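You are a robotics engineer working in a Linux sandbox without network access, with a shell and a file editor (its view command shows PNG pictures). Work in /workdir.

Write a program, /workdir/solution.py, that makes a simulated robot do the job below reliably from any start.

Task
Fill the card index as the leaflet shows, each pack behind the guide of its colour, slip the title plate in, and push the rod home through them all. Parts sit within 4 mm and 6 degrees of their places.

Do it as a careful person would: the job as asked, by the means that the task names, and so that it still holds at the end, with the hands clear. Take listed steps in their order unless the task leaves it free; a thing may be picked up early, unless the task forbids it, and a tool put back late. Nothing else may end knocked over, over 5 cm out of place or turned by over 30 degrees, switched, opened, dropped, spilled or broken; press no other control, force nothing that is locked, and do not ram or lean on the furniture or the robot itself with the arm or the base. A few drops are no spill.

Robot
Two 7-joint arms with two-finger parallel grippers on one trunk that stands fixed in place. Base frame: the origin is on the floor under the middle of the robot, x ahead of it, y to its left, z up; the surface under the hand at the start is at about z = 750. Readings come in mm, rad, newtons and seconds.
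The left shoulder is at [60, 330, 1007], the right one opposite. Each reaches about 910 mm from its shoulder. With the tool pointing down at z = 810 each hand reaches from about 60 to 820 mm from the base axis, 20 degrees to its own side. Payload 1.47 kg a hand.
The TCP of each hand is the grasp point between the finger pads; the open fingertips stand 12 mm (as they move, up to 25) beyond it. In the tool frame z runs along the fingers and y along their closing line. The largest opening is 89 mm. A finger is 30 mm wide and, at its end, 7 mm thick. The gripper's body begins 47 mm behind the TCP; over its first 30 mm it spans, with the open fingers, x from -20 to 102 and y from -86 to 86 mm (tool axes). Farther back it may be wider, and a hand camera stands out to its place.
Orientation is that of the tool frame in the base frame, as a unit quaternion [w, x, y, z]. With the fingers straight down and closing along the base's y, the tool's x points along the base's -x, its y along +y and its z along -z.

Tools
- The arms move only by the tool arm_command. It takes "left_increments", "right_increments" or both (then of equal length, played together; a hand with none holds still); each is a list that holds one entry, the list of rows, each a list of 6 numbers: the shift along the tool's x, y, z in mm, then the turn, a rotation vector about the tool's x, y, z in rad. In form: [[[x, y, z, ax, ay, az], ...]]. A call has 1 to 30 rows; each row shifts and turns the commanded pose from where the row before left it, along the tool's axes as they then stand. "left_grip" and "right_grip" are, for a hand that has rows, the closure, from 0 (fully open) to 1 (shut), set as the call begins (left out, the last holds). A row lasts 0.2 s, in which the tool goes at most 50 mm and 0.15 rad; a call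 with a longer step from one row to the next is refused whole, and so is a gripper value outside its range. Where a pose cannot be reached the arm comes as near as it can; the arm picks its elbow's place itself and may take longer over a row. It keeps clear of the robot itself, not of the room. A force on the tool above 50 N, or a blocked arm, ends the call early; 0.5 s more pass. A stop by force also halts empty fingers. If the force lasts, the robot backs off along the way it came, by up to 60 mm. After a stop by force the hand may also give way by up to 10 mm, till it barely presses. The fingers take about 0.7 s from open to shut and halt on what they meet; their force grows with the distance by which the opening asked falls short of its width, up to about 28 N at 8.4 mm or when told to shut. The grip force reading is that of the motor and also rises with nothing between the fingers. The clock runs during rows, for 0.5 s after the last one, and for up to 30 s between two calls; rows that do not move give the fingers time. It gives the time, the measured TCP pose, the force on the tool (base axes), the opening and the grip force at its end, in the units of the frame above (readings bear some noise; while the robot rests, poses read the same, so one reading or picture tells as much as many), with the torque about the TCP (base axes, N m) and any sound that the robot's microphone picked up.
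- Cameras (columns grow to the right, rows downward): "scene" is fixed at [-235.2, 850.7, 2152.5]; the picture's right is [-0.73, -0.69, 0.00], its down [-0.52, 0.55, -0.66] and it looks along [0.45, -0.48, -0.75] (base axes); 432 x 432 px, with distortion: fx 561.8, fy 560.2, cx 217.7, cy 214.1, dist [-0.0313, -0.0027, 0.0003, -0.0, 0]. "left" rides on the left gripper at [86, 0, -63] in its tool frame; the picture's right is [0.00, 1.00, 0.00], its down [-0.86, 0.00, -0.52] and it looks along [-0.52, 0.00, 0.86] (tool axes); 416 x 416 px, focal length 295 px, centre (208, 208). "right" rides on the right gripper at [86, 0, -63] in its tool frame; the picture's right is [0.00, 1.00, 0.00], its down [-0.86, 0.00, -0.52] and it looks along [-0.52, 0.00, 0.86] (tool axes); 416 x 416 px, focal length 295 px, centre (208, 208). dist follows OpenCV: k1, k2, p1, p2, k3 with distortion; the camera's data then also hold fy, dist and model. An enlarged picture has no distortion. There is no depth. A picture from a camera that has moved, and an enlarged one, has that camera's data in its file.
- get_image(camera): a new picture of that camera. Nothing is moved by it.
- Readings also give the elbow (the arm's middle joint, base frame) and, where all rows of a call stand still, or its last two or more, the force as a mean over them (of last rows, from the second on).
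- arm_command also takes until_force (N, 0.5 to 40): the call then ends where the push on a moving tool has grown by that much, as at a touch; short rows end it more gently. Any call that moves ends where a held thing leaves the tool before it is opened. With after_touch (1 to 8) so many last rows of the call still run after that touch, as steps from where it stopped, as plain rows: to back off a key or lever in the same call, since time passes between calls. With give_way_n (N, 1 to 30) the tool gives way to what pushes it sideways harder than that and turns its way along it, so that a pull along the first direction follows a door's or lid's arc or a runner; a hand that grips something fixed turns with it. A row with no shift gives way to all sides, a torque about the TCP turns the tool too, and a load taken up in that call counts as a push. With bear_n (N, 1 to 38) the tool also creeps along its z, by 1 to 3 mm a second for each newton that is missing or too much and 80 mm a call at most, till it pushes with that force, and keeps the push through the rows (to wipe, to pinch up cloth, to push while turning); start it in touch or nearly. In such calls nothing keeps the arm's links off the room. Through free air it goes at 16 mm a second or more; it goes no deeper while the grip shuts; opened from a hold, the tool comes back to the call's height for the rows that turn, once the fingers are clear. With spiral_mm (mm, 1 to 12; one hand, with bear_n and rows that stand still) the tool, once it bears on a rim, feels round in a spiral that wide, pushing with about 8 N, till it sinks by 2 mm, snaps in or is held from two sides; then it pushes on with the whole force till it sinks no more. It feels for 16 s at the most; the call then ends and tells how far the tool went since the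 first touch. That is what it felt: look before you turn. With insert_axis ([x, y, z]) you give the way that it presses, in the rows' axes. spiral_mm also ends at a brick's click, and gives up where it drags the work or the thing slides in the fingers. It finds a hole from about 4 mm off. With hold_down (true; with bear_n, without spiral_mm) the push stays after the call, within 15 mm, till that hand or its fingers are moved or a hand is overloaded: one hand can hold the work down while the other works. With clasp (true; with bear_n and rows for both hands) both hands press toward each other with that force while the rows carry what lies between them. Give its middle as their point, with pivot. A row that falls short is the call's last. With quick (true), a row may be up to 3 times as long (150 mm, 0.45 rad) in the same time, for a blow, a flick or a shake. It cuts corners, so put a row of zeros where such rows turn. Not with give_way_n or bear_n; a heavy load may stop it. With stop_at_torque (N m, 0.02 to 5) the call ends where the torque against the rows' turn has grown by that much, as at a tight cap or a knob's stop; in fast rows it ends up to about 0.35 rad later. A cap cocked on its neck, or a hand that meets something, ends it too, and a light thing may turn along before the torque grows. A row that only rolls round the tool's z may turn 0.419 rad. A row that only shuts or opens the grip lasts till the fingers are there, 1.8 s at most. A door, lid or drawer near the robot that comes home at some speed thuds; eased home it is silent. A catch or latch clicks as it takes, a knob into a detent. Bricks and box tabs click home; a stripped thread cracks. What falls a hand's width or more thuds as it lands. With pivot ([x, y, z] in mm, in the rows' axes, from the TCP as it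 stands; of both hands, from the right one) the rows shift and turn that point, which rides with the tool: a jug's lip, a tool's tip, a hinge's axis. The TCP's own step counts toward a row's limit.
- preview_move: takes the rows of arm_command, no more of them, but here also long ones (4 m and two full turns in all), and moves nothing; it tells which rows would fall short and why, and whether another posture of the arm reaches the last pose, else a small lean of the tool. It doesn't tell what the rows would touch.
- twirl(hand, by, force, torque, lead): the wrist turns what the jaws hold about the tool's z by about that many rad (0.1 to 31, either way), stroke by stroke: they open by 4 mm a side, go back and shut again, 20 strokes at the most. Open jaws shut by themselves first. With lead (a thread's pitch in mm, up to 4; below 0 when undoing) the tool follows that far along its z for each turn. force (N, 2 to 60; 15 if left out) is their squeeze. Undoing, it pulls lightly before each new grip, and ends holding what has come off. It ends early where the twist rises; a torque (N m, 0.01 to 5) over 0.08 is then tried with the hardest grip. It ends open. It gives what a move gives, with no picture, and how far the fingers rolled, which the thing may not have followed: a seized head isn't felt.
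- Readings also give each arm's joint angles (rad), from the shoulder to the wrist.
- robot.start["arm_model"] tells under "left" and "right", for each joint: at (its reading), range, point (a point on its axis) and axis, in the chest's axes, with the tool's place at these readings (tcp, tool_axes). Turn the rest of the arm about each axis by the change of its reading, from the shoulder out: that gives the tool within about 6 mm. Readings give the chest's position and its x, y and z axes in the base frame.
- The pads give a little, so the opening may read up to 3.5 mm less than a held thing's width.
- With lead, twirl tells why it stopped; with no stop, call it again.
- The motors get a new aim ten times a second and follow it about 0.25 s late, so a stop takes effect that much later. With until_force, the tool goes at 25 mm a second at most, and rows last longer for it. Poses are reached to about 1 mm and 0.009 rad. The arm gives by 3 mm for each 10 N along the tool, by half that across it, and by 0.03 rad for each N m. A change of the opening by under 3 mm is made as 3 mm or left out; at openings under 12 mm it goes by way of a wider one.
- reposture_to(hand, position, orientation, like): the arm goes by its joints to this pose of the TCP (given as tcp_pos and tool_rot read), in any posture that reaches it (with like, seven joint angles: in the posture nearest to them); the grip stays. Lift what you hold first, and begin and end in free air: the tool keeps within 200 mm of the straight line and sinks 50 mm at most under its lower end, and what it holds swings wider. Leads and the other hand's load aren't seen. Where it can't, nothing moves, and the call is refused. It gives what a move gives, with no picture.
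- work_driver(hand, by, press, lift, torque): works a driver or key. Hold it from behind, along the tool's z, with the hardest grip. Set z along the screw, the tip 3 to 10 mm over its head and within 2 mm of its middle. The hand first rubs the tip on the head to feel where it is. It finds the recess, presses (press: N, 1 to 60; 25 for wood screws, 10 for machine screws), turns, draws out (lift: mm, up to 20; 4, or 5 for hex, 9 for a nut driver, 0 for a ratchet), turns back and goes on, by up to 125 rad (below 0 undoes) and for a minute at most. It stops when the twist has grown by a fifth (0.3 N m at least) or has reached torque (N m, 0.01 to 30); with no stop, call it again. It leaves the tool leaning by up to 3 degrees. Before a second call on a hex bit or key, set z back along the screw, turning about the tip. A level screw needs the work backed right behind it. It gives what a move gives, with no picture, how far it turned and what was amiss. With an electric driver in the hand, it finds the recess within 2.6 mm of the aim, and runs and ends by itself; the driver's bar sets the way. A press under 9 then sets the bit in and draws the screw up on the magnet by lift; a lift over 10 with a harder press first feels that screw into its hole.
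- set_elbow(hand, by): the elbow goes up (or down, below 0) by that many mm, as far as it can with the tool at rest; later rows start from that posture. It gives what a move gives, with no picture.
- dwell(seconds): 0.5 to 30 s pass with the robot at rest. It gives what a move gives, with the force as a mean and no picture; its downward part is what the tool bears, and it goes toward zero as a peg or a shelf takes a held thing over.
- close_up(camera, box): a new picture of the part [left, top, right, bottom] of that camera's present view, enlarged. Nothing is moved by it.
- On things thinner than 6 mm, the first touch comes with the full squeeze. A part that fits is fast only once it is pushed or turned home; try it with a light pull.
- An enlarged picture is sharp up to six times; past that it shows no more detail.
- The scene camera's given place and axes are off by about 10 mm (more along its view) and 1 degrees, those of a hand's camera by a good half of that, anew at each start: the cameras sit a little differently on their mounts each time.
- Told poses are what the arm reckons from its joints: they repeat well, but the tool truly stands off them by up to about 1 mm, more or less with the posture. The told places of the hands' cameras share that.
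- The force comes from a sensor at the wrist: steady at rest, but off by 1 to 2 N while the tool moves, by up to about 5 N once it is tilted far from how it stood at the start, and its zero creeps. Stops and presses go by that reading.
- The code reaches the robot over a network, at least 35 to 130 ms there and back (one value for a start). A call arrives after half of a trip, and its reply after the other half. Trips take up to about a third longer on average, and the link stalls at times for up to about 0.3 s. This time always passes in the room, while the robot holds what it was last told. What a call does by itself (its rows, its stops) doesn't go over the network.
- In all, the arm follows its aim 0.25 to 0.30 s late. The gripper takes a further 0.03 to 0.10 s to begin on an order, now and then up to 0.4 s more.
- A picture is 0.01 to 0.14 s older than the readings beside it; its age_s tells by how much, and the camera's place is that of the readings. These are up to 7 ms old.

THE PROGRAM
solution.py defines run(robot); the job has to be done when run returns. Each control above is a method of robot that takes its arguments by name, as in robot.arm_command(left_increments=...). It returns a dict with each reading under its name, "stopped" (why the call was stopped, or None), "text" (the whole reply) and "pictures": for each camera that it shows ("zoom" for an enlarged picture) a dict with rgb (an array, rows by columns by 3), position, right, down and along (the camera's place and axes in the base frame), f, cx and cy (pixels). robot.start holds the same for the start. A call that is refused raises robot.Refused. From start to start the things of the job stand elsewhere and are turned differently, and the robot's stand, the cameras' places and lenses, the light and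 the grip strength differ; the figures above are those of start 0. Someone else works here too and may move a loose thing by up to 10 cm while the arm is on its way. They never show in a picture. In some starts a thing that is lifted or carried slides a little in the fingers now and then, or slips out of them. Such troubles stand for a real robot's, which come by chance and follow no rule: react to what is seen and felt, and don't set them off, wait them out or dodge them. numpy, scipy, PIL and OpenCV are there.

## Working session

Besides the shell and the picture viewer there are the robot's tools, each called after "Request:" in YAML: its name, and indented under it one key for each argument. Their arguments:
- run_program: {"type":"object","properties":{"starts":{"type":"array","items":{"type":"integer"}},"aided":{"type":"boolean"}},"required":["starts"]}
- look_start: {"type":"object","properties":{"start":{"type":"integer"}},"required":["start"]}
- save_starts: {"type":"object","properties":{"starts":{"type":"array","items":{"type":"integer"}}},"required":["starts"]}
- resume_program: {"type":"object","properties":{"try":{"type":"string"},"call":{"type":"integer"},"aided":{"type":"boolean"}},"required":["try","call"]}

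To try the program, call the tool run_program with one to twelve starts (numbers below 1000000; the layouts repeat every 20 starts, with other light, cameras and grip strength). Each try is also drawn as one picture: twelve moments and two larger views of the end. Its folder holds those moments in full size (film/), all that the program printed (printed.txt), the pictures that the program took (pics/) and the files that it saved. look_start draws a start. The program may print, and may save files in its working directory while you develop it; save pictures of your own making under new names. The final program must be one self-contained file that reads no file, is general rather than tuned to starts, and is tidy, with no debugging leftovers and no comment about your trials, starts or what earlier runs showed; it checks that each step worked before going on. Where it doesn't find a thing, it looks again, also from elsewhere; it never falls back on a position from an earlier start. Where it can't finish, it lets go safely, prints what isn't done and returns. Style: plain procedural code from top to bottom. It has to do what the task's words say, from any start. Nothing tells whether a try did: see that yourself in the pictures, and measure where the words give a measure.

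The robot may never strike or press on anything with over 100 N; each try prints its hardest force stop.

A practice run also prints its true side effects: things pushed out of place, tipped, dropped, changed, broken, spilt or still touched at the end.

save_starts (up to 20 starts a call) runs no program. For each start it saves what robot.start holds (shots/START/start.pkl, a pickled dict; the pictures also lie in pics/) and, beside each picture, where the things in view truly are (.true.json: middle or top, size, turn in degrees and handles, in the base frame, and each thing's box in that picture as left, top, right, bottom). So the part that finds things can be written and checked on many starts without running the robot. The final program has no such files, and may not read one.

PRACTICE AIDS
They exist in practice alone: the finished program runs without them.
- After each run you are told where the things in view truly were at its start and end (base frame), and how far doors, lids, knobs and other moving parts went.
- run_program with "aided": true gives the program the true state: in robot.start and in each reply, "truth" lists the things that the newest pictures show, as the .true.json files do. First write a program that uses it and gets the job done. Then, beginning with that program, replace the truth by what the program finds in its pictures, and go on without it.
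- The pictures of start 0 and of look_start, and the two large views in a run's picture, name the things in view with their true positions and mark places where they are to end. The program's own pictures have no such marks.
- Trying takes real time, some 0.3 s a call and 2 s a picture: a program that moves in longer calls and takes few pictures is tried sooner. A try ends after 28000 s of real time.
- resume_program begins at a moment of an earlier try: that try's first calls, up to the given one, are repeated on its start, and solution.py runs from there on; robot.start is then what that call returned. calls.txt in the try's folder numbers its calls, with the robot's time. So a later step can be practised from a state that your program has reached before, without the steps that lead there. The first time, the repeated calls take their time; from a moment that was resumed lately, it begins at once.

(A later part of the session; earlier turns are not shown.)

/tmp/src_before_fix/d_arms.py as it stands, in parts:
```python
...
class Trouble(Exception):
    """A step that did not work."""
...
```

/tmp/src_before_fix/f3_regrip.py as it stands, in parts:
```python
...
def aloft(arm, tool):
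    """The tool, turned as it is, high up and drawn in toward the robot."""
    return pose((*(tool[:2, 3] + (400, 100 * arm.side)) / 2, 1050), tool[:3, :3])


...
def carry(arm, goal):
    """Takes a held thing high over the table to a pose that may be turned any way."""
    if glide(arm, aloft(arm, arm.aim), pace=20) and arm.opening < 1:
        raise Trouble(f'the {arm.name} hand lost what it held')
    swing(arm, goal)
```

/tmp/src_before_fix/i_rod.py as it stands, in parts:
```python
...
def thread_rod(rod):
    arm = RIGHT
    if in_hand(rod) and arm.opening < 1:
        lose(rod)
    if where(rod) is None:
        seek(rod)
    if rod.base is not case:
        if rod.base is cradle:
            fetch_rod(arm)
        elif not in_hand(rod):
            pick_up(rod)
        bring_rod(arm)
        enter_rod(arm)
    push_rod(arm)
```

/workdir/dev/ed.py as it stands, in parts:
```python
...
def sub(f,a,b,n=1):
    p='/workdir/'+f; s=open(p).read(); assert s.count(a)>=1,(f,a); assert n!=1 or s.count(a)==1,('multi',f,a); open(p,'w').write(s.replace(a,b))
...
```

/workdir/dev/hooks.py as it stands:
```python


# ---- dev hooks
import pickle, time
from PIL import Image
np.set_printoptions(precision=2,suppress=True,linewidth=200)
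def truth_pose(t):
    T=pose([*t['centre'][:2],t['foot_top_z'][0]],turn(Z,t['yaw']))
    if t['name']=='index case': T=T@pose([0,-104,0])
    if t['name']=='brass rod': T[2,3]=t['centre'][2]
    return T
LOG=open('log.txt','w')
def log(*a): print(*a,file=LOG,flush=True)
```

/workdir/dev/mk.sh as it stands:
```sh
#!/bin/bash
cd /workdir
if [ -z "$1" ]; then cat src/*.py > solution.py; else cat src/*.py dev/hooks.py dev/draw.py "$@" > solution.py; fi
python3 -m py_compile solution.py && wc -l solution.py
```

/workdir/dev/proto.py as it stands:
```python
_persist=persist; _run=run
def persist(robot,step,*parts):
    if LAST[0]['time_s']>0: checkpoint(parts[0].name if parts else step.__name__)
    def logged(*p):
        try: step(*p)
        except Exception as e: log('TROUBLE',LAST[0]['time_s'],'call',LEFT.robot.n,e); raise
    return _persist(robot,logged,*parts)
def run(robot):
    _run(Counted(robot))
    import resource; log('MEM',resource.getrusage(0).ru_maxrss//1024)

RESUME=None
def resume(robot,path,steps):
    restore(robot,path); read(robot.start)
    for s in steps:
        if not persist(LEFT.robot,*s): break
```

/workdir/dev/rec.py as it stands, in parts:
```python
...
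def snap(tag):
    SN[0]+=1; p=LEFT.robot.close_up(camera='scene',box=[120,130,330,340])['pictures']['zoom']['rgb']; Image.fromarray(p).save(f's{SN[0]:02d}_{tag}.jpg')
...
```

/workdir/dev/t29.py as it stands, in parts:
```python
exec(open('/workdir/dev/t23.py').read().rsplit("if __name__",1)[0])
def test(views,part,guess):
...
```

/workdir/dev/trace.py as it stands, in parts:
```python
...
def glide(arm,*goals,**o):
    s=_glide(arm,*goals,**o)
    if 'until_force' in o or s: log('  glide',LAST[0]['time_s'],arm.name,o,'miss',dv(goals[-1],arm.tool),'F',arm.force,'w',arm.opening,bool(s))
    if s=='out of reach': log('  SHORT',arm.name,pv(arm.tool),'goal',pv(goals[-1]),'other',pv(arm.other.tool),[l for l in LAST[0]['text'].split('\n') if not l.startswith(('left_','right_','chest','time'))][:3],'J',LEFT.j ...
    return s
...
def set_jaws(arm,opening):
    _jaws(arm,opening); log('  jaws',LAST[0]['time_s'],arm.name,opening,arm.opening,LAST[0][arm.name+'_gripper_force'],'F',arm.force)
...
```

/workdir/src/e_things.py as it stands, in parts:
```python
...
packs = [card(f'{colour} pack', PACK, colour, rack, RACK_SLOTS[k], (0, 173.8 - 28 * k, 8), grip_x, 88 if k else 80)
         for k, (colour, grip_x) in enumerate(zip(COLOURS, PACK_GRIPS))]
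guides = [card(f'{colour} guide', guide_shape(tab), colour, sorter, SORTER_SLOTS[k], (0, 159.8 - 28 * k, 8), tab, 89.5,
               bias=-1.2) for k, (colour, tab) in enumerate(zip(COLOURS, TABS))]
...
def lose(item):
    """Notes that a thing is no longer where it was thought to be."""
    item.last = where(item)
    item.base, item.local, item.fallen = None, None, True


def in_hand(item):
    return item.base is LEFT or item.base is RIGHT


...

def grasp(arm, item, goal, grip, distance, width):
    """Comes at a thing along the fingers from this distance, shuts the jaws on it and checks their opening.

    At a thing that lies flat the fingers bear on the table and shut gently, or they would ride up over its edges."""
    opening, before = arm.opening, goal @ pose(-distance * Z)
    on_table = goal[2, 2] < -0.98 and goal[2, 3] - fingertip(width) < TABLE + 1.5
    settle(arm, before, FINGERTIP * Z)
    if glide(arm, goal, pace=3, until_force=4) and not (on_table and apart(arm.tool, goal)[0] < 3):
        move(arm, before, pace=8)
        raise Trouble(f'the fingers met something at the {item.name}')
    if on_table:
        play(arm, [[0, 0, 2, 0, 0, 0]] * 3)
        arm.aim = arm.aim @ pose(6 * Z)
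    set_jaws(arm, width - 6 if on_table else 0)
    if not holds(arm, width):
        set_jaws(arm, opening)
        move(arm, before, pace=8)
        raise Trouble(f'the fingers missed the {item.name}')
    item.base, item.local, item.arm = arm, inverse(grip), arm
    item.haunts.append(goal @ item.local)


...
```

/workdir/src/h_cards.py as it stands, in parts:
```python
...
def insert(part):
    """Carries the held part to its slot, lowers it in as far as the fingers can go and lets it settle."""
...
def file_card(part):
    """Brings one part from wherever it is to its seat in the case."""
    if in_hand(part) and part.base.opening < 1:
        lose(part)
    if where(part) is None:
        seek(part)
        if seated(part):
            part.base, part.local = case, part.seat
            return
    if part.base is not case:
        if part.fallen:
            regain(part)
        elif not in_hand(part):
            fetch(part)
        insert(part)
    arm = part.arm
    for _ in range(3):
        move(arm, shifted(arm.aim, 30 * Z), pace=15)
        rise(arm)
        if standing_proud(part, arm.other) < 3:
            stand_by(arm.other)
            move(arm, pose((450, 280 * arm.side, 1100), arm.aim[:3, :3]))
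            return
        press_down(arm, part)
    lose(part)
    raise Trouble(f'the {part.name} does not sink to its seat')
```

View /workdir/runs/004_start6/cells.png

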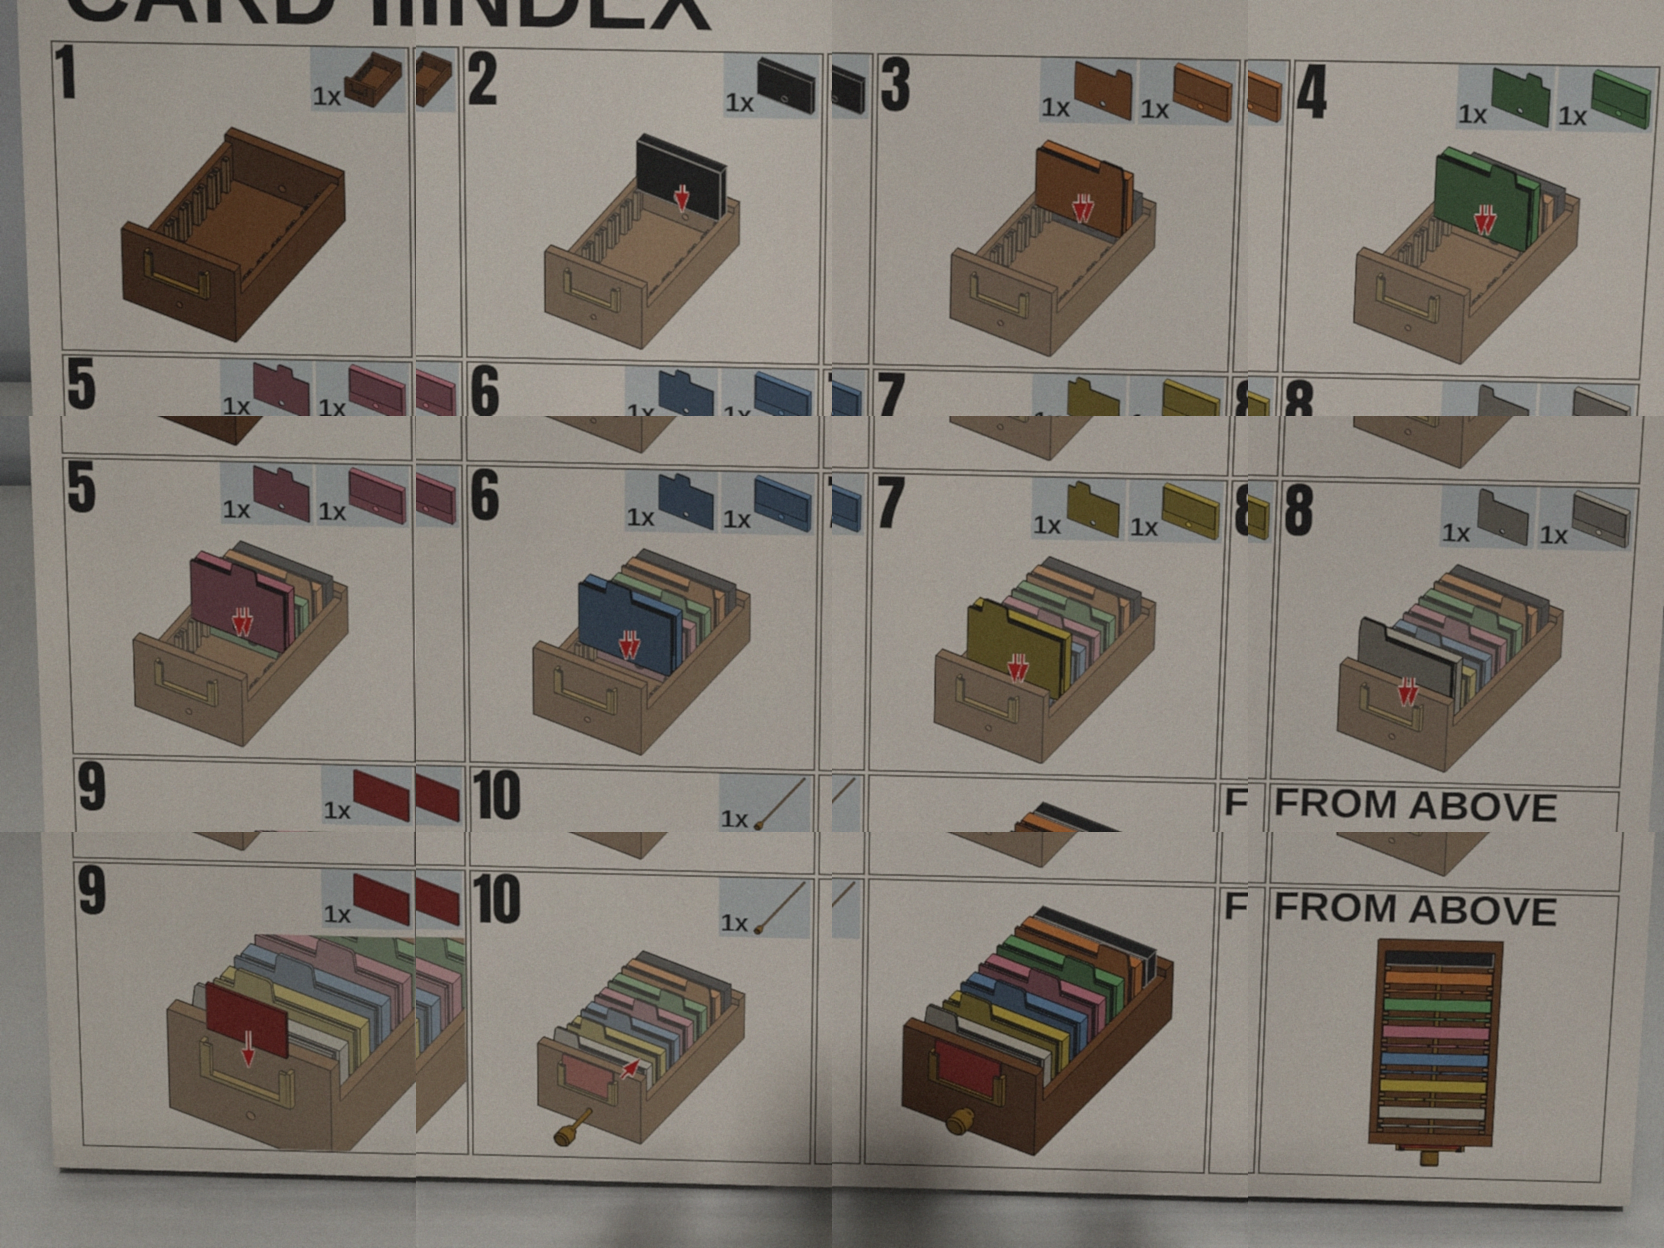

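View /workdir/runs/043_start308/film.png

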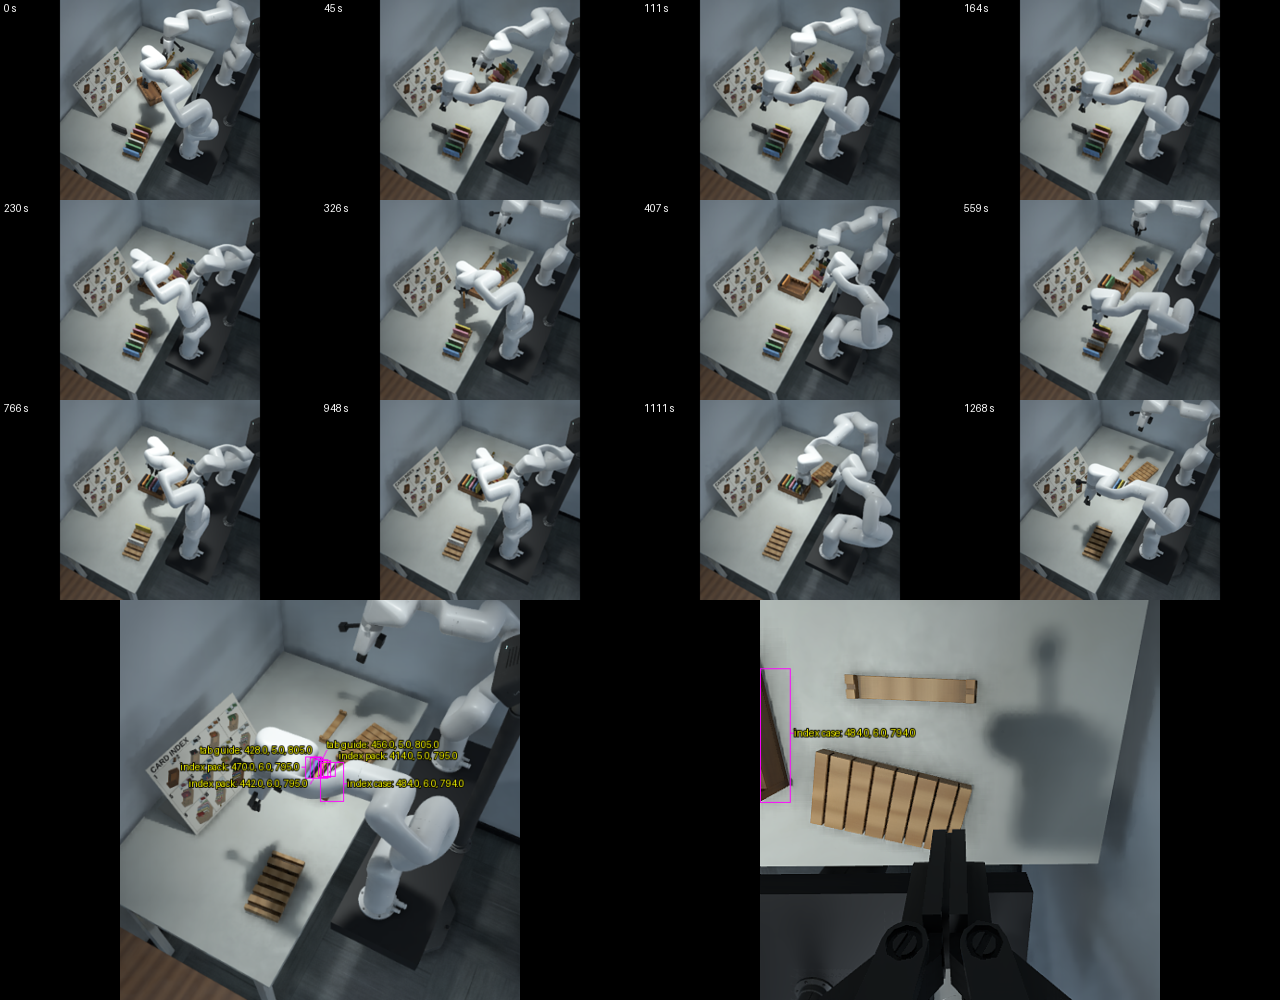

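```bash
cd /workdir && cat > /tmp/e.py <<'EOF'
import sys; sys.path.insert(0,'/workdir/dev')
from ed import *
sub('src/e_things.py','''def grasp(arm''','''def check_hold(item):
    """Notes that a thing is lost if the jaws that held it shut on nothing."""
    if in_hand(item):
        set_jaws(item.base, 0)
        if item.base.opening < 1:
            lose(item)


def grasp(arm''')
sub('src/h_cards.py',"""    if in_hand(part) and part.base.opening < 1:
        lose(part)
""","""    check_hold(part)
""")
sub('src/i_rod.py',"""    if in_hand(rod) and arm.opening < 1:
        lose(rod)
""","""    check_hold(rod)
""")
sub('src/f3_regrip.py',"""    if glide(arm, aloft(arm, arm.aim), pace=20) and arm.opening < 1:
        raise Trouble(f'the {arm.name} hand lost what it held')
""","""    stopped = glide(arm, aloft(arm, arm.aim), pace=20)
    if stopped not in (None, 'out of reach'):
        raise Trouble(f'the {arm.name} hand did not get there ({stopped})')
""")
EOF
python3 /tmp/e.py
cat > dev/giveup.py <<'EOF'

# ---- dev: give up while a part is held
_slide=slide_in; _enter=enter_rod; WHO=[None]
def slide_in(part,side,y):
    if part is WHO[0]: raise Trouble('injected')
    return _slide(part,side,y)
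_run2=run
def run(robot):
    WHO[0]=[packs[0],guides[0]][int(abs(robot.start['left_tcp_pos'][0]*10))%2]
    _run2(robot); snap('end')
EOF
dev/mk.sh dev/trace.py dev/proto.py dev/rec.py dev/giveup.py; grep -n "left the tool" -r runs/0[34]*/log.txt | sed 's/.*STOP [0-9.]* //; s/row [0-9]*/row N/' | grep -v TROUBLE | cut -c1-120 | sort | uniq -c
```

```text
1881 solution.py
      3 stopped (right hand): the held thing left the tool; the commanded pose is now the measured one
     18 stopped in row N (left hand): the held thing left the tool; the commanded pose is now the measured one
     44 stopped in row N (right hand): the held thing left the tool; the commanded pose is now the measured one
```

Request:
run_program:
  starts: [300,304,310]

```text
start 300: the program ran to its end; ended at 322 s after 199 calls; force stops 0; side effects: none; picture: runs/044_start300/film.png
truly, at the start (base frame, mm): index case middle [610.0, 67.0, 794.0], turned 104.0 degrees; index pack middle [492.0, 299.0, 795.0], turned -2.0 degrees; tab guide middle [558.0, -321.0, 805.0], turned 17.0 degrees; index pack middle [487.0, 191.0, 795.0], turned -2.0 degrees; tab guide middle [529.0, -230.0, 805.0], turned 17.0 degrees; index pack middle [494.0, 371.0, 795.0], turned -2.0 degrees; tab guide middle [568.0, -352.0, 805.0], turned 17.0 degrees; index pack middle [489.0, 227.0, 795.0], turned -2.0 degrees; tab guide middle [520.0, -199.0, 805.0], turned 17.0 degrees; index pack middle [493.0, 335.0, 795.0], turned -2.0 degrees; tab guide middle [549.0, -291.0, 805.0], turned 17.0 degrees; index pack middle [490.0, 263.0, 795.0], turned -2.0 degrees; tab guide middle [539.0, -260.0, 805.0], turned 17.0 degrees; back stop middle [662.0, 247.0, 785.0], turned -39.0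 degrees; title plate middle [510.0, -169.0, 778.0], turned 17.0 degrees; brass rod middle [752.0, -264.0, 770.0], turned -21.0 degrees
truly, at the end (base frame, mm): index case middle [574.0, 0.0, 794.0], turned -90.0 degrees; index pack middle [492.0, 299.0, 795.0], turned -2.0 degrees; tab guide middle [558.0, -321.0, 805.0], turned 17.0 degrees; index pack middle [487.0, 191.0, 795.0], turned -2.0 degrees; tab guide middle [529.0, -230.0, 805.0], turned 17.0 degrees; index pack middle [494.0, 371.0, 795.0], turned -2.0 degrees; tab guide middle [568.0, -352.0, 805.0], turned 17.0 degrees; index pack middle [489.0, 227.0, 795.0], turned -2.0 degrees; tab guide middle [520.0, -199.0, 805.0], turned 17.0 degrees; index pack middle [493.0, 335.0, 795.0], turned -2.0 degrees; tab guide middle [549.0, -291.0, 805.0], turned 17.0 degrees; index pack middle [630.0, 201.0, 787.0], turned -90.0 degrees; tab guide middle [539.0, -260.0, 805.0], turned 17.0 degrees; back stop middle [665.0, 1.0, 793.0], turned -90.0 degrees; title plate middle [510.0, -169.0, 778.0], turned 17.0 degrees; brass rod middle [752.0, -264.0, 770.0], turned -21.0 degrees
Trouble: injected
Trouble: injected
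Trouble: injected
Trouble: injected
Trouble: injected
Trouble: injected
Trouble: injected
Trouble: injected
Not done: orange pack, orange guide, green pack, green guide, pink pack, pink guide, blue pack, blue guide, yellow pack, yellow guide, grey pack, grey guide, title plate, rod

start 304: the program ran to its end; ended at 359 s after 234 calls; force stops 0; side effects: none; picture: runs/044_start304/film.png
truly, at the start (base frame, mm): index case middle [422.0, 20.0, 794.0], turned 102.0 degrees; index pack middle [417.0, 267.0, 795.0], turned 5.0 degrees; tab guide middle [469.0, -416.0, 805.0], turned 18.0 degrees; index pack middle [427.0, 159.0, 795.0], turned 5.0 degrees; tab guide middle [440.0, -325.0, 805.0], turned 18.0 degrees; index pack middle [411.0, 338.0, 795.0], turned 5.0 degrees; tab guide middle [479.0, -447.0, 805.0], turned 18.0 degrees; index pack middle [424.0, 195.0, 795.0], turned 5.0 degrees; tab guide middle [430.0, -295.0, 805.0], turned 18.0 degrees; index pack middle [414.0, 302.0, 795.0], turned 5.0 degrees; tab guide middle [459.0, -386.0, 805.0], turned 18.0 degrees; index pack middle [420.0, 231.0, 795.0], turned 5.0 degrees; tab guide middle [449.0, -356.0, 805.0], turned 18.0 degrees; back stop middle [598.0, 172.0, 785.0], turned 21.0 degrees; title plate middle [420.0, -264.0, 778.0], turned 18.0 degrees; brass rod middle [597.0, -377.0, 770.0], turned -14.0 degrees
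truly, at the end (base frame, mm): index case middle [483.0, 0.0, 794.0], turned -90.0 degrees; index pack middle [417.0, 267.0, 795.0], turned 5.0 degrees; tab guide middle [469.0, -416.0, 805.0], turned 18.0 degrees; index pack middle [427.0, 159.0, 795.0], turned 5.0 degrees; tab guide middle [440.0, -325.0, 805.0], turned 18.0 degrees; index pack middle [411.0, 338.0, 795.0], turned 5.0 degrees; tab guide middle [479.0, -447.0, 805.0], turned 18.0 degrees; index pack middle [424.0, 195.0, 795.0], turned 5.0 degrees; tab guide middle [430.0, -295.0, 805.0], turned 18.0 degrees; index pack middle [414.0, 302.0, 795.0], turned 5.0 degrees; tab guide middle [459.0, -386.0, 805.0], turned 18.0 degrees; index pack middle [553.0, 0.0, 795.0], turned -90.0 degrees; tab guide middle [484.0, -195.0, 769.0], turned -81.0 degrees; back stop middle [572.0, -1.0, 793.0], turned -90.0 degrees; title plate middle [420.0, -264.0, 778.0], turned 18.0 degrees; brass rod middle [597.0, -377.0, 770.0], turned -14.0 degrees
Trouble: injected
Trouble: injected
Trouble: injected
Trouble: injected
Trouble: injected
Trouble: injected
Trouble: injected
Trouble: injected
Not done: orange guide, green pack, green guide, pink pack, pink guide, blue pack, blue guide, yellow pack, yellow guide, grey pack, grey guide, title plate, rod

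start 310: the program ran to its end; ended at 314 s after 203 calls; force stops 0; side effects: none; picture: runs/044_start310/film.png
truly, at the start (base frame, mm): index case middle [594.0, -15.0, 794.0], turned -92.0 degrees; index pack middle [512.0, 291.0, 795.0], turned 11.0 degrees; tab guide middle [602.0, -364.0, 805.0], turned 35.0 degrees; index pack middle [532.0, 185.0, 795.0], turned 11.0 degrees; tab guide middle [548.0, -285.0, 805.0], turned 35.0 degrees; index pack middle [499.0, 362.0, 795.0], turned 11.0 degrees; tab guide middle [620.0, -391.0, 805.0], turned 35.0 degrees; index pack middle [525.0, 220.0, 795.0], turned 11.0 degrees; tab guide middle [529.0, -259.0, 805.0], turned 35.0 degrees; index pack middle [505.0, 326.0, 795.0], turned 11.0 degrees; tab guide middle [584.0, -338.0, 805.0], turned 35.0 degrees; index pack middle [519.0, 255.0, 795.0], turned 11.0 degrees; tab guide middle [566.0, -312.0, 805.0], turned 35.0 degrees; back stop middle [738.0, 263.0, 785.0], turned -19.0 degrees; title plate middle [511.0, -233.0, 778.0], turned 35.0 degrees; brass rod middle [737.0, -241.0, 770.0], turned -1.0 degrees
truly, at the end (base frame, mm): index case middle [574.0, 0.0, 794.0], turned -90.0 degrees; index pack middle [512.0, 291.0, 795.0], turned 11.0 degrees; tab guide middle [602.0, -364.0, 805.0], turned 35.0 degrees; index pack middle [532.0, 185.0, 795.0], turned 11.0 degrees; tab guide middle [548.0, -285.0, 805.0], turned 35.0 degrees; index pack middle [499.0, 362.0, 795.0], turned 11.0 degrees; tab guide middle [620.0, -391.0, 805.0], turned 35.0 degrees; index pack middle [525.0, 220.0, 795.0], turned 11.0 degrees; tab guide middle [529.0, -259.0, 805.0], turned 35.0 degrees; index pack middle [505.0, 326.0, 795.0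], turned 11.0 degrees; tab guide middle [584.0, -338.0, 805.0], turned 35.0 degrees; index pack middle [671.0, 200.0, 787.0], turned -90.0 degrees; tab guide middle [566.0, -312.0, 805.0], turned 35.0 degrees; back stop middle [664.0, 0.0, 793.0], turned -90.0 degrees; title plate middle [511.0, -233.0, 778.0], turned 35.0 degrees; brass rod middle [737.0, -241.0, 770.0], turned -1.0 degrees
Trouble: injected
Trouble: injected
Trouble: injected
Trouble: injected
Trouble: injected
Trouble: injected
Trouble: injected
Trouble: injected
Not done: orange pack, orange guide, green pack, green guide, pink pack, pink guide, blue pack, blue guide, yellow pack, yellow guide, grey pack, grey guide, title plate, rod
```

```bash
cd /workdir && dev/mk.sh dev/trace.py dev/proto.py dev/rec.py; df -h /workdir | tail -1; du -sh runs
```

```text
1871 solution.py
/dev/vda        252G   12G   70G  15% /
11G	runs
```

Request:
run_program:
  starts: [311,312,313,314,315,316,317,318]

```text
start 311: the program ran to its end; ended at 1073 s after 664 calls; force stops 0; side effects: none; picture: runs/045_start311/film.png
truly, at the start (base frame, mm): index case middle [672.0, -26.0, 794.0], turned -34.0 degrees; index pack middle [518.0, 346.0, 795.0], turned 32.0 degrees; tab guide middle [478.0, -214.0, 805.0], turned 4.0 degrees; index pack middle [574.0, 254.0, 795.0], turned 32.0 degrees; tab guide middle [471.0, -118.0, 805.0], turned 4.0 degrees; index pack middle [480.0, 407.0, 795.0], turned 32.0 degrees; tab guide middle [480.0, -246.0, 805.0], turned 4.0 degrees; index pack middle [555.0, 285.0, 795.0], turned 32.0 degrees; tab guide middle [469.0, -86.0, 805.0], turned 4.0 degrees; index pack middle [499.0, 377.0, 795.0], turned 32.0 degrees; tab guide middle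 [476.0, -182.0, 805.0], turned 4.0 degrees; index pack middle [536.0, 315.0, 795.0], turned 32.0 degrees; tab guide middle [473.0, -150.0, 805.0], turned 4.0 degrees; back stop middle [721.0, 202.0, 785.0], turned -40.0 degrees; title plate middle [467.0, -54.0, 778.0], turned 4.0 degrees; brass rod middle [793.0, -325.0, 770.0], turned -2.0 degrees
truly, at the end (base frame, mm): index case middle [569.0, 70.0, 794.0], turned -100.0 degrees; index pack middle [501.0, 83.0, 795.0], turned -101.0 degrees; tab guide middle [487.0, 86.0, 805.0], turned -100.0 degrees; index pack middle [528.0, 77.0, 795.0], turned -100.0 degrees; tab guide middle [514.0, 80.0, 805.0], turned -100.0 degrees; index pack middle [556.0, 72.0, 795.0], turned -101.0 degrees; tab guide middle [542.0, 75.0, 805.0], turned -100.0 degrees; index pack middle [584.0, 68.0, 795.0], turned -101.0 degrees; tab guide middle [570.0, 69.0, 805.0], turned -100.0 degrees; index pack middle [612.0, 62.0, 795.0], turned -100.0 degrees; tab guide middle [598.0, 65.0, 805.0], turned -100.0 degrees; index pack middle [639.0, 57.0, 795.0], turned -100.0 degrees; tab guide middle [625.0, 60.0, 805.0], turned -100.0 degrees; back stop middle [658.0, 54.0, 793.0], turned -100.0 degrees; title plate middle [466.0, 89.0, 819.0], turned -100.0 degrees; brass rod middle [562.0, 71.0, 769.0], turned -100.0 degrees
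Trouble: the case was not where it had stood
The card index is filled.

start 312: the program ran to its end; ended at 1042 s after 637 calls; force stops 0; side effects: none; picture: runs/045_start312/film.png
truly, at the start (base frame, mm): index case middle [634.0, -3.0, 794.0], turned -89.0 degrees; index pack middle [598.0, 350.0, 795.0], turned 8.0 degrees; tab guide middle [671.0, -377.0, 805.0], turned 24.0 degrees; index pack middle [614.0, 243.0, 795.0], turned 8.0 degrees; tab guide middle [632.0, -289.0, 805.0], turned 24.0 degrees; index pack middle [587.0, 421.0, 795.0], turned 8.0 degrees; tab guide middle [684.0, -406.0, 805.0], turned 24.0 degrees; index pack middle [609.0, 279.0, 795.0], turned 8.0 degrees; tab guide middle [619.0, -260.0, 805.0], turned 24.0 degrees; index pack middle [593.0, 386.0, 795.0], turned 8.0 degrees; tab guide middle [658.0, -347.0, 805.0], turned 24.0 degrees; index pack middle [603.0, 314.0, 795.0], turned 8.0 degrees; tab guide middle [645.0, -318.0, 805.0], turned 24.0 degrees; back stop middle [869.0, 300.0, 785.0], turned -18.0 degrees; title plate middle [606.0, -230.0, 778.0], turned 24.0 degrees; brass rod middle [780.0, -335.0, 770.0], turned 0.0 degrees
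truly, at the end (base frame, mm): index case middle [585.0, 23.0, 794.0], turned -90.0 degrees; index pack middle [516.0, 24.0, 795.0], turned -91.0 degrees; tab guide middle [502.0, 24.0, 805.0], turned -90.0 degrees; index pack middle [544.0, 23.0, 795.0], turned -90.0 degrees; tab guide middle [530.0, 24.0, 805.0], turned -90.0 degrees; index pack middle [572.0, 24.0, 795.0], turned -91.0 degrees; tab guide middle [558.0, 23.0, 805.0], turned -90.0 degrees; index pack middle [600.0, 24.0, 795.0], turned -90.0 degrees; tab guide middle [586.0, 23.0, 805.0], turned -90.0 degrees; index pack middle [628.0, 24.0, 795.0], turned -90.0 degrees; tab guide middle [614.0, 24.0, 805.0], turned -90.0 degrees; index pack middle [656.0, 23.0, 795.0], turned -90.0 degrees; tab guide middle [642.0, 24.0, 805.0], turned -90.0 degrees; back stop middle [676.0, 23.0, 793.0], turned -90.0 degrees; title plate middle [480.0, 25.0, 819.0], turned -90.0 degrees; brass rod middle [578.0, 24.0, 769.0], turned -90.0 degrees
The card index is filled.

start 313: the program ran to its end; ended at 1016 s after 662 calls; force stops 0; side effects: none; picture: runs/045_start313/film.png
truly, at the start (base frame, mm): index case middle [701.0, 67.0, 794.0], turned -54.0 degrees; index pack middle [553.0, 463.0, 795.0], turned 16.0 degrees; tab guide middle [643.0, -324.0, 805.0], turned 23.0 degrees; index pack middle [583.0, 359.0, 795.0], turned 16.0 degrees; tab guide middle [605.0, -236.0, 805.0], turned 23.0 degrees; index pack middle [533.0, 532.0, 795.0], turned 16.0 degrees; tab guide middle [655.0, -354.0, 805.0], turned 23.0 degrees; index pack middle [573.0, 394.0, 795.0], turned 16.0 degrees; tab guide middle [592.0, -207.0, 805.0], turned 23.0 degrees; index pack middle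 [543.0, 498.0, 795.0], turned 16.0 degrees; tab guide middle [630.0, -295.0, 805.0], turned 23.0 degrees; index pack middle [563.0, 428.0, 795.0], turned 16.0 degrees; tab guide middle [617.0, -265.0, 805.0], turned 23.0 degrees; back stop middle [809.0, 425.0, 785.0], turned 12.0 degrees; title plate middle [579.0, -177.0, 778.0], turned 23.0 degrees; brass rod middle [807.0, -212.0, 770.0], turned 33.0 degrees
truly, at the end (base frame, mm): index case middle [581.0, 14.0, 794.0], turned -91.0 degrees; index pack middle [512.0, 16.0, 795.0], turned -91.0 degrees; tab guide middle [497.0, 15.0, 805.0], turned -91.0 degrees; index pack middle [540.0, 14.0, 795.0], turned -91.0 degrees; tab guide middle [526.0, 15.0, 805.0], turned -91.0 degrees; index pack middle [568.0, 14.0, 795.0], turned -91.0 degrees; tab guide middle [554.0, 14.0, 805.0], turned -91.0 degrees; index pack middle [596.0, 14.0, 795.0], turned -91.0 degrees; tab guide middle [582.0, 14.0, 805.0], turned -91.0 degrees; index pack middle [624.0, 13.0, 795.0], turned -91.0 degrees; tab guide middle [610.0, 13.0, 805.0], turned -91.0 degrees; index pack middle [652.0, 12.0, 795.0], turned -91.0 degrees; tab guide middle [638.0, 13.0, 805.0], turned -91.0 degrees; back stop middle [671.0, 13.0, 793.0], turned -91.0 degrees; title plate middle [476.0, 15.0, 819.0], turned -91.0 degrees; brass rod middle [573.0, 14.0, 769.0], turned -91.0 degrees
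The card index is filled.

start 314: the program ran to its end; ended at 1165 s after 757 calls; force stops 0; side effects: none; picture: runs/045_start314/film.png
truly, at the start (base frame, mm): index case middle [565.0, 36.0, 794.0], turned 134.0 degrees; index pack middle [474.0, 329.0, 795.0], turned -26.0 degrees; tab guide middle [484.0, -374.0, 805.0], turned -6.0 degrees; index pack middle [426.0, 233.0, 795.0], turned -26.0 degrees; tab guide middle [494.0, -279.0, 805.0], turned -6.0 degrees; index pack middle [506.0, 394.0, 795.0], turned -26.0 degrees; tab guide middle [481.0, -406.0, 805.0], turned -6.0 degrees; index pack middle [442.0, 265.0, 795.0], turned -26.0 degrees; tab guide middle [497.0, -247.0, 805.0], turned -6.0 degrees; index pack middle [490.0, 362.0, 795.0], turned -26.0 degrees; tab guide middle [487.0, -342.0, 805.0], turned -6.0 degrees; index pack middle [458.0, 297.0, 795.0], turned -26.0 degrees; tab guide middle [490.0, -310.0, 805.0], turned -6.0 degrees; back stop middle [686.0, 268.0, 785.0], turned -26.0 degrees; title plate middle [500.0, -215.0, 778.0], turned -6.0 degrees; brass rod middle [626.0, -307.0, 770.0], turned 18.0 degrees
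truly, at the end (base frame, mm): index case middle [523.0, -2.0, 794.0], turned -91.0 degrees; index pack middle [453.0, -1.0, 795.0], turned -91.0 degrees; tab guide middle [439.0, -1.0, 805.0], turned -91.0 degrees; index pack middle [481.0, -1.0, 795.0], turned -91.0 degrees; tab guide middle [467.0, -1.0, 805.0], turned -91.0 degrees; index pack middle [509.0, -1.0, 795.0], turned -91.0 degrees; tab guide middle [495.0, -1.0, 805.0], turned -91.0 degrees; index pack middle [537.0, -1.0, 795.0], turned -91.0 degrees; tab guide middle [523.0, -2.0, 805.0], turned -91.0 degrees; index pack middle [565.0, -1.0, 795.0], turned -91.0 degrees; tab guide middle [551.0, -2.0, 805.0], turned -91.0 degrees; index pack middle [593.0, -2.0, 795.0], turned -91.0 degrees; tab guide middle [579.0, -2.0, 805.0], turned -91.0 degrees; back stop middle [613.0, -2.0, 793.0], turned -91.0 degrees; title plate middle [418.0, -1.0, 819.0], turned -91.0 degrees; brass rod middle [515.0, -1.0, 769.0], turned -91.0 degrees
Trouble: the right hand did not get there (stopped in row 5 (right hand): the held thing left the tool; the commanded pose is now the measured one)
Trouble: the green pack does not sink to its seat
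The card index is filled.

start 315: the program ran to its end; ended at 1085 s after 711 calls; force stops 0; side effects: none; picture: runs/045_start315/film.png
truly, at the start (base frame, mm): index case middle [589.0, 75.0, 794.0], turned 59.0 degrees; index pack middle [463.0, 397.0, 795.0], turned -21.0 degrees; tab guide middle [493.0, -255.0, 805.0], turned -21.0 degrees; index pack middle [425.0, 296.0, 795.0], turned -21.0 degrees; tab guide middle [527.0, -166.0, 805.0], turned -21.0 degrees; index pack middle [489.0, 465.0, 795.0], turned -21.0 degrees; tab guide middle [481.0, -285.0, 805.0], turned -21.0 degrees; index pack middle [438.0, 330.0, 795.0], turned -21.0 degrees; tab guide middle [539.0, -136.0, 805.0], turned -21.0 degrees; index pack middle [476.0, 431.0, 795.0], turned -21.0 degrees; tab guide middle [504.0, -226.0, 805.0], turned -21.0 degrees; index pack middle [450.0, 364.0, 795.0], turned -21.0 degrees; tab guide middle [516.0, -196.0, 805.0], turned -21.0 degrees; back stop middle [710.0, 279.0, 785.0], turned -16.0 degrees; title plate middle [550.0, -106.0, 778.0], turned -21.0 degrees; brass rod middle [676.0, -326.0, 770.0], turned 12.0 degrees
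truly, at the end (base frame, mm): index case middle [524.0, 43.0, 794.0], turned -91.0 degrees; index pack middle [454.0, 44.0, 795.0], turned -91.0 degrees; tab guide middle [440.0, 45.0, 805.0], turned -91.0 degrees; index pack middle [482.0, 43.0, 795.0], turned -92.0 degrees; tab guide middle [469.0, 44.0, 805.0], turned -92.0 degrees; index pack middle [510.0, 43.0, 795.0], turned -92.0 degrees; tab guide middle [497.0, 43.0, 805.0], turned -91.0 degrees; index pack middle [539.0, 43.0, 795.0], turned -91.0 degrees; tab guide middle [524.0, 43.0, 805.0], turned -91.0 degrees; index pack middle [567.0, 42.0, 795.0], turned -91.0 degrees; tab guide middle [553.0, 43.0, 805.0], turned -91.0 degrees; index pack middle [594.0, 41.0, 795.0], turned -91.0 degrees; tab guide middle [581.0, 42.0, 805.0], turned -91.0 degrees; back stop middle [614.0, 40.0, 793.0], turned -91.0 degrees; title plate middle [419.0, 46.0, 819.0], turned -92.0 degrees; brass rod middle [516.0, 43.0, 769.0], turned -91.0 degrees
Trouble: the left hand did not get there (stopped in row 19 (left hand): the held thing left the tool; the commanded pose is now the measured one)
The card index is filled.

start 316: the program ran to its end; ended at 1026 s after 645 calls; force stops 0; side effects: none; picture: runs/045_start316/film.png
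truly, at the start (base frame, mm): index case middle [522.0, 62.0, 794.0], turned -4.0 degrees; index pack middle [521.0, 416.0, 795.0], turned 4.0 degrees; tab guide middle [427.0, -314.0, 805.0], turned 4.0 degrees; index pack middle [529.0, 309.0, 795.0], turned 4.0 degrees; tab guide middle [420.0, -218.0, 805.0], turned 4.0 degrees; index pack middle [516.0, 488.0, 795.0], turned 4.0 degrees; tab guide middle [430.0, -345.0, 805.0], turned 4.0 degrees; index pack middle [526.0, 345.0, 795.0], turned 4.0 degrees; tab guide middle [418.0, -186.0, 805.0], turned 4.0 degrees; index pack middle [518.0, 452.0, 795.0], turned 4.0 degrees; tab guide middle [425.0, -282.0, 805.0], turned 4.0 degrees; index pack middle [524.0, 381.0, 795.0], turned 4.0 degrees; tab guide middle [423.0, -250.0, 805.0], turned 4.0 degrees; back stop middle [697.0, 244.0, 785.0], turned -37.0 degrees; title plate middle [416.0, -154.0, 778.0], turned 4.0 degrees; brass rod middle [703.0, -324.0, 770.0], turned 16.0 degrees
truly, at the end (base frame, mm): index case middle [525.0, -3.0, 794.0], turned -90.0 degrees; index pack middle [455.0, -2.0, 795.0], turned -90.0 degrees; tab guide middle [441.0, -2.0, 805.0], turned -90.0 degrees; index pack middle [483.0, -3.0, 795.0], turned -90.0 degrees; tab guide middle [469.0, -3.0, 805.0], turned -90.0 degrees; index pack middle [511.0, -2.0, 795.0], turned -90.0 degrees; tab guide middle [497.0, -3.0, 805.0], turned -90.0 degrees; index pack middle [540.0, -2.0, 795.0], turned -90.0 degrees; tab guide middle [525.0, -2.0, 805.0], turned -90.0 degrees; index pack middle [568.0, -2.0, 795.0], turned -90.0 degrees; tab guide middle [554.0, -2.0, 805.0], turned -90.0 degrees; index pack middle [595.0, -1.0, 795.0], turned -90.0 degrees; tab guide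 middle [582.0, -2.0, 805.0], turned -90.0 degrees; back stop middle [615.0, -2.0, 793.0], turned -90.0 degrees; title plate middle [420.0, -3.0, 819.0], turned -90.0 degrees; brass rod middle [517.0, -2.0, 769.0], turned -90.0 degrees
The card index is filled.

start 317: the program ran to its end; ended at 1065 s after 694 calls; force stops 0; side effects: none; picture: runs/045_start317/film.png
truly, at the start (base frame, mm): index case middle [699.0, 99.0, 794.0], turned 88.0 degrees; index pack middle [564.0, 379.0, 795.0], turned 7.0 degrees; tab guide middle [625.0, -312.0, 805.0], turned 1.0 degrees; index pack middle [577.0, 272.0, 795.0], turned 7.0 degrees; tab guide middle [624.0, -216.0, 805.0], turned 1.0 degrees; index pack middle [555.0, 451.0, 795.0], turned 7.0 degrees; tab guide middle [625.0, -344.0, 805.0], turned 1.0 degrees; index pack middle [573.0, 308.0, 795.0], turned 7.0 degrees; tab guide middle [623.0, -184.0, 805.0], turned 1.0 degrees; index pack middle [560.0, 415.0, 795.0], turned 7.0 degrees; tab guide middle [625.0, -280.0, 805.0], turned 1.0 degrees; index pack middle [569.0, 344.0, 795.0], turned 7.0 degrees; tab guide middle [624.0, -248.0, 805.0], turned 1.0 degrees; back stop middle [735.0, 352.0, 785.0], turned 34.0 degrees; title plate middle [623.0, -152.0, 778.0], turned 1.0 degrees; brass rod middle [778.0, -158.0, 770.0], turned 7.0 degrees
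truly, at the end (base frame, mm): index case middle [583.0, 15.0, 794.0], turned -91.0 degrees; index pack middle [514.0, 16.0, 795.0], turned -91.0 degrees; tab guide middle [499.0, 17.0, 805.0], turned -91.0 degrees; index pack middle [542.0, 16.0, 795.0], turned -91.0 degrees; tab guide middle [528.0, 16.0, 805.0], turned -91.0 degrees; index pack middle [570.0, 16.0, 795.0], turned -91.0 degrees; tab guide middle [556.0, 15.0, 805.0], turned -91.0 degrees; index pack middle [598.0, 15.0, 795.0], turned -91.0 degrees; tab guide middle [584.0, 15.0, 805.0], turned -91.0 degrees; index pack middle [626.0, 15.0, 795.0], turned -91.0 degrees; tab guide middle [612.0, 15.0, 805.0], turned -91.0 degrees; index pack middle [654.0, 15.0, 795.0], turned -91.0 degrees; tab guide middle [640.0, 14.0, 805.0], turned -91.0 degrees; back stop middle [673.0, 15.0, 793.0], turned -90.0 degrees; title plate middle [478.0, 16.0, 819.0], turned -91.0 degrees; brass rod middle [576.0, 15.0, 769.0], turned -91.0 degrees
Trouble: the right hand did not get there (stopped in row 5 (right hand): the held thing left the tool; the commanded pose is now the measured one)
The card index is filled.

start 318: the program ran to its end; ended at 1008 s after 646 calls; force stops 0; side effects: none; picture: runs/045_start318/film.png
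truly, at the start (base frame, mm): index case middle [576.0, 142.0, 794.0], turned 86.0 degrees; index pack middle [450.0, 368.0, 795.0], turned 26.0 degrees; tab guide middle [417.0, -339.0, 805.0], turned 3.0 degrees; index pack middle [497.0, 271.0, 795.0], turned 26.0 degrees; tab guide middle [412.0, -243.0, 805.0], turned 3.0 degrees; index pack middle [418.0, 433.0, 795.0], turned 26.0 degrees; tab guide middle [419.0, -371.0, 805.0], turned 3.0 degrees; index pack middle [482.0, 303.0, 795.0], turned 26.0 degrees; tab guide middle [410.0, -211.0, 805.0], turned 3.0 degrees; index pack middle [434.0, 400.0, 795.0], turned 26.0 degrees; tab guide middle [415.0, -307.0, 805.0], turned 3.0 degrees; index pack middle [466.0, 336.0, 795.0], turned 26.0 degrees; tab guide middle [413.0, -275.0, 805.0], turned 3.0 degrees; back stop middle [791.0, 294.0, 785.0], turned 22.0 degrees; title plate middle [408.0, -179.0, 778.0], turned 3.0 degrees; brass rod middle [675.0, -183.0, 770.0], turned -17.0 degrees
truly, at the end (base frame, mm): index case middle [524.0, -2.0, 794.0], turned -90.0 degrees; index pack middle [455.0, -1.0, 795.0], turned -90.0 degrees; tab guide middle [441.0, -2.0, 805.0], turned -90.0 degrees; index pack middle [483.0, -2.0, 795.0], turned -90.0 degrees; tab guide middle [469.0, -1.0, 805.0], turned -90.0 degrees; index pack middle [511.0, -2.0, 795.0], turned -90.0 degrees; tab guide middle [497.0, -2.0, 805.0], turned -90.0 degrees; index pack middle [539.0, -1.0, 795.0], turned -90.0 degrees; tab guide middle [525.0, -2.0, 805.0], turned -90.0 degrees; index pack middle [567.0, -2.0, 795.0], turned -90.0 degrees; tab guide middle [553.0, -2.0, 805.0], turned -90.0 degrees; index pack middle [595.0, -2.0, 795.0], turned -90.0 degrees; tab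 guide middle [581.0, -2.0, 805.0], turned -90.0 degrees; back stop middle [614.0, -2.0, 793.0], turned -90.0 degrees; title plate middle [419.0, -1.0, 819.0], turned -90.0 degrees; brass rod middle [517.0, -1.0, 769.0], turned -90.0 degrees
The card index is filled.
```

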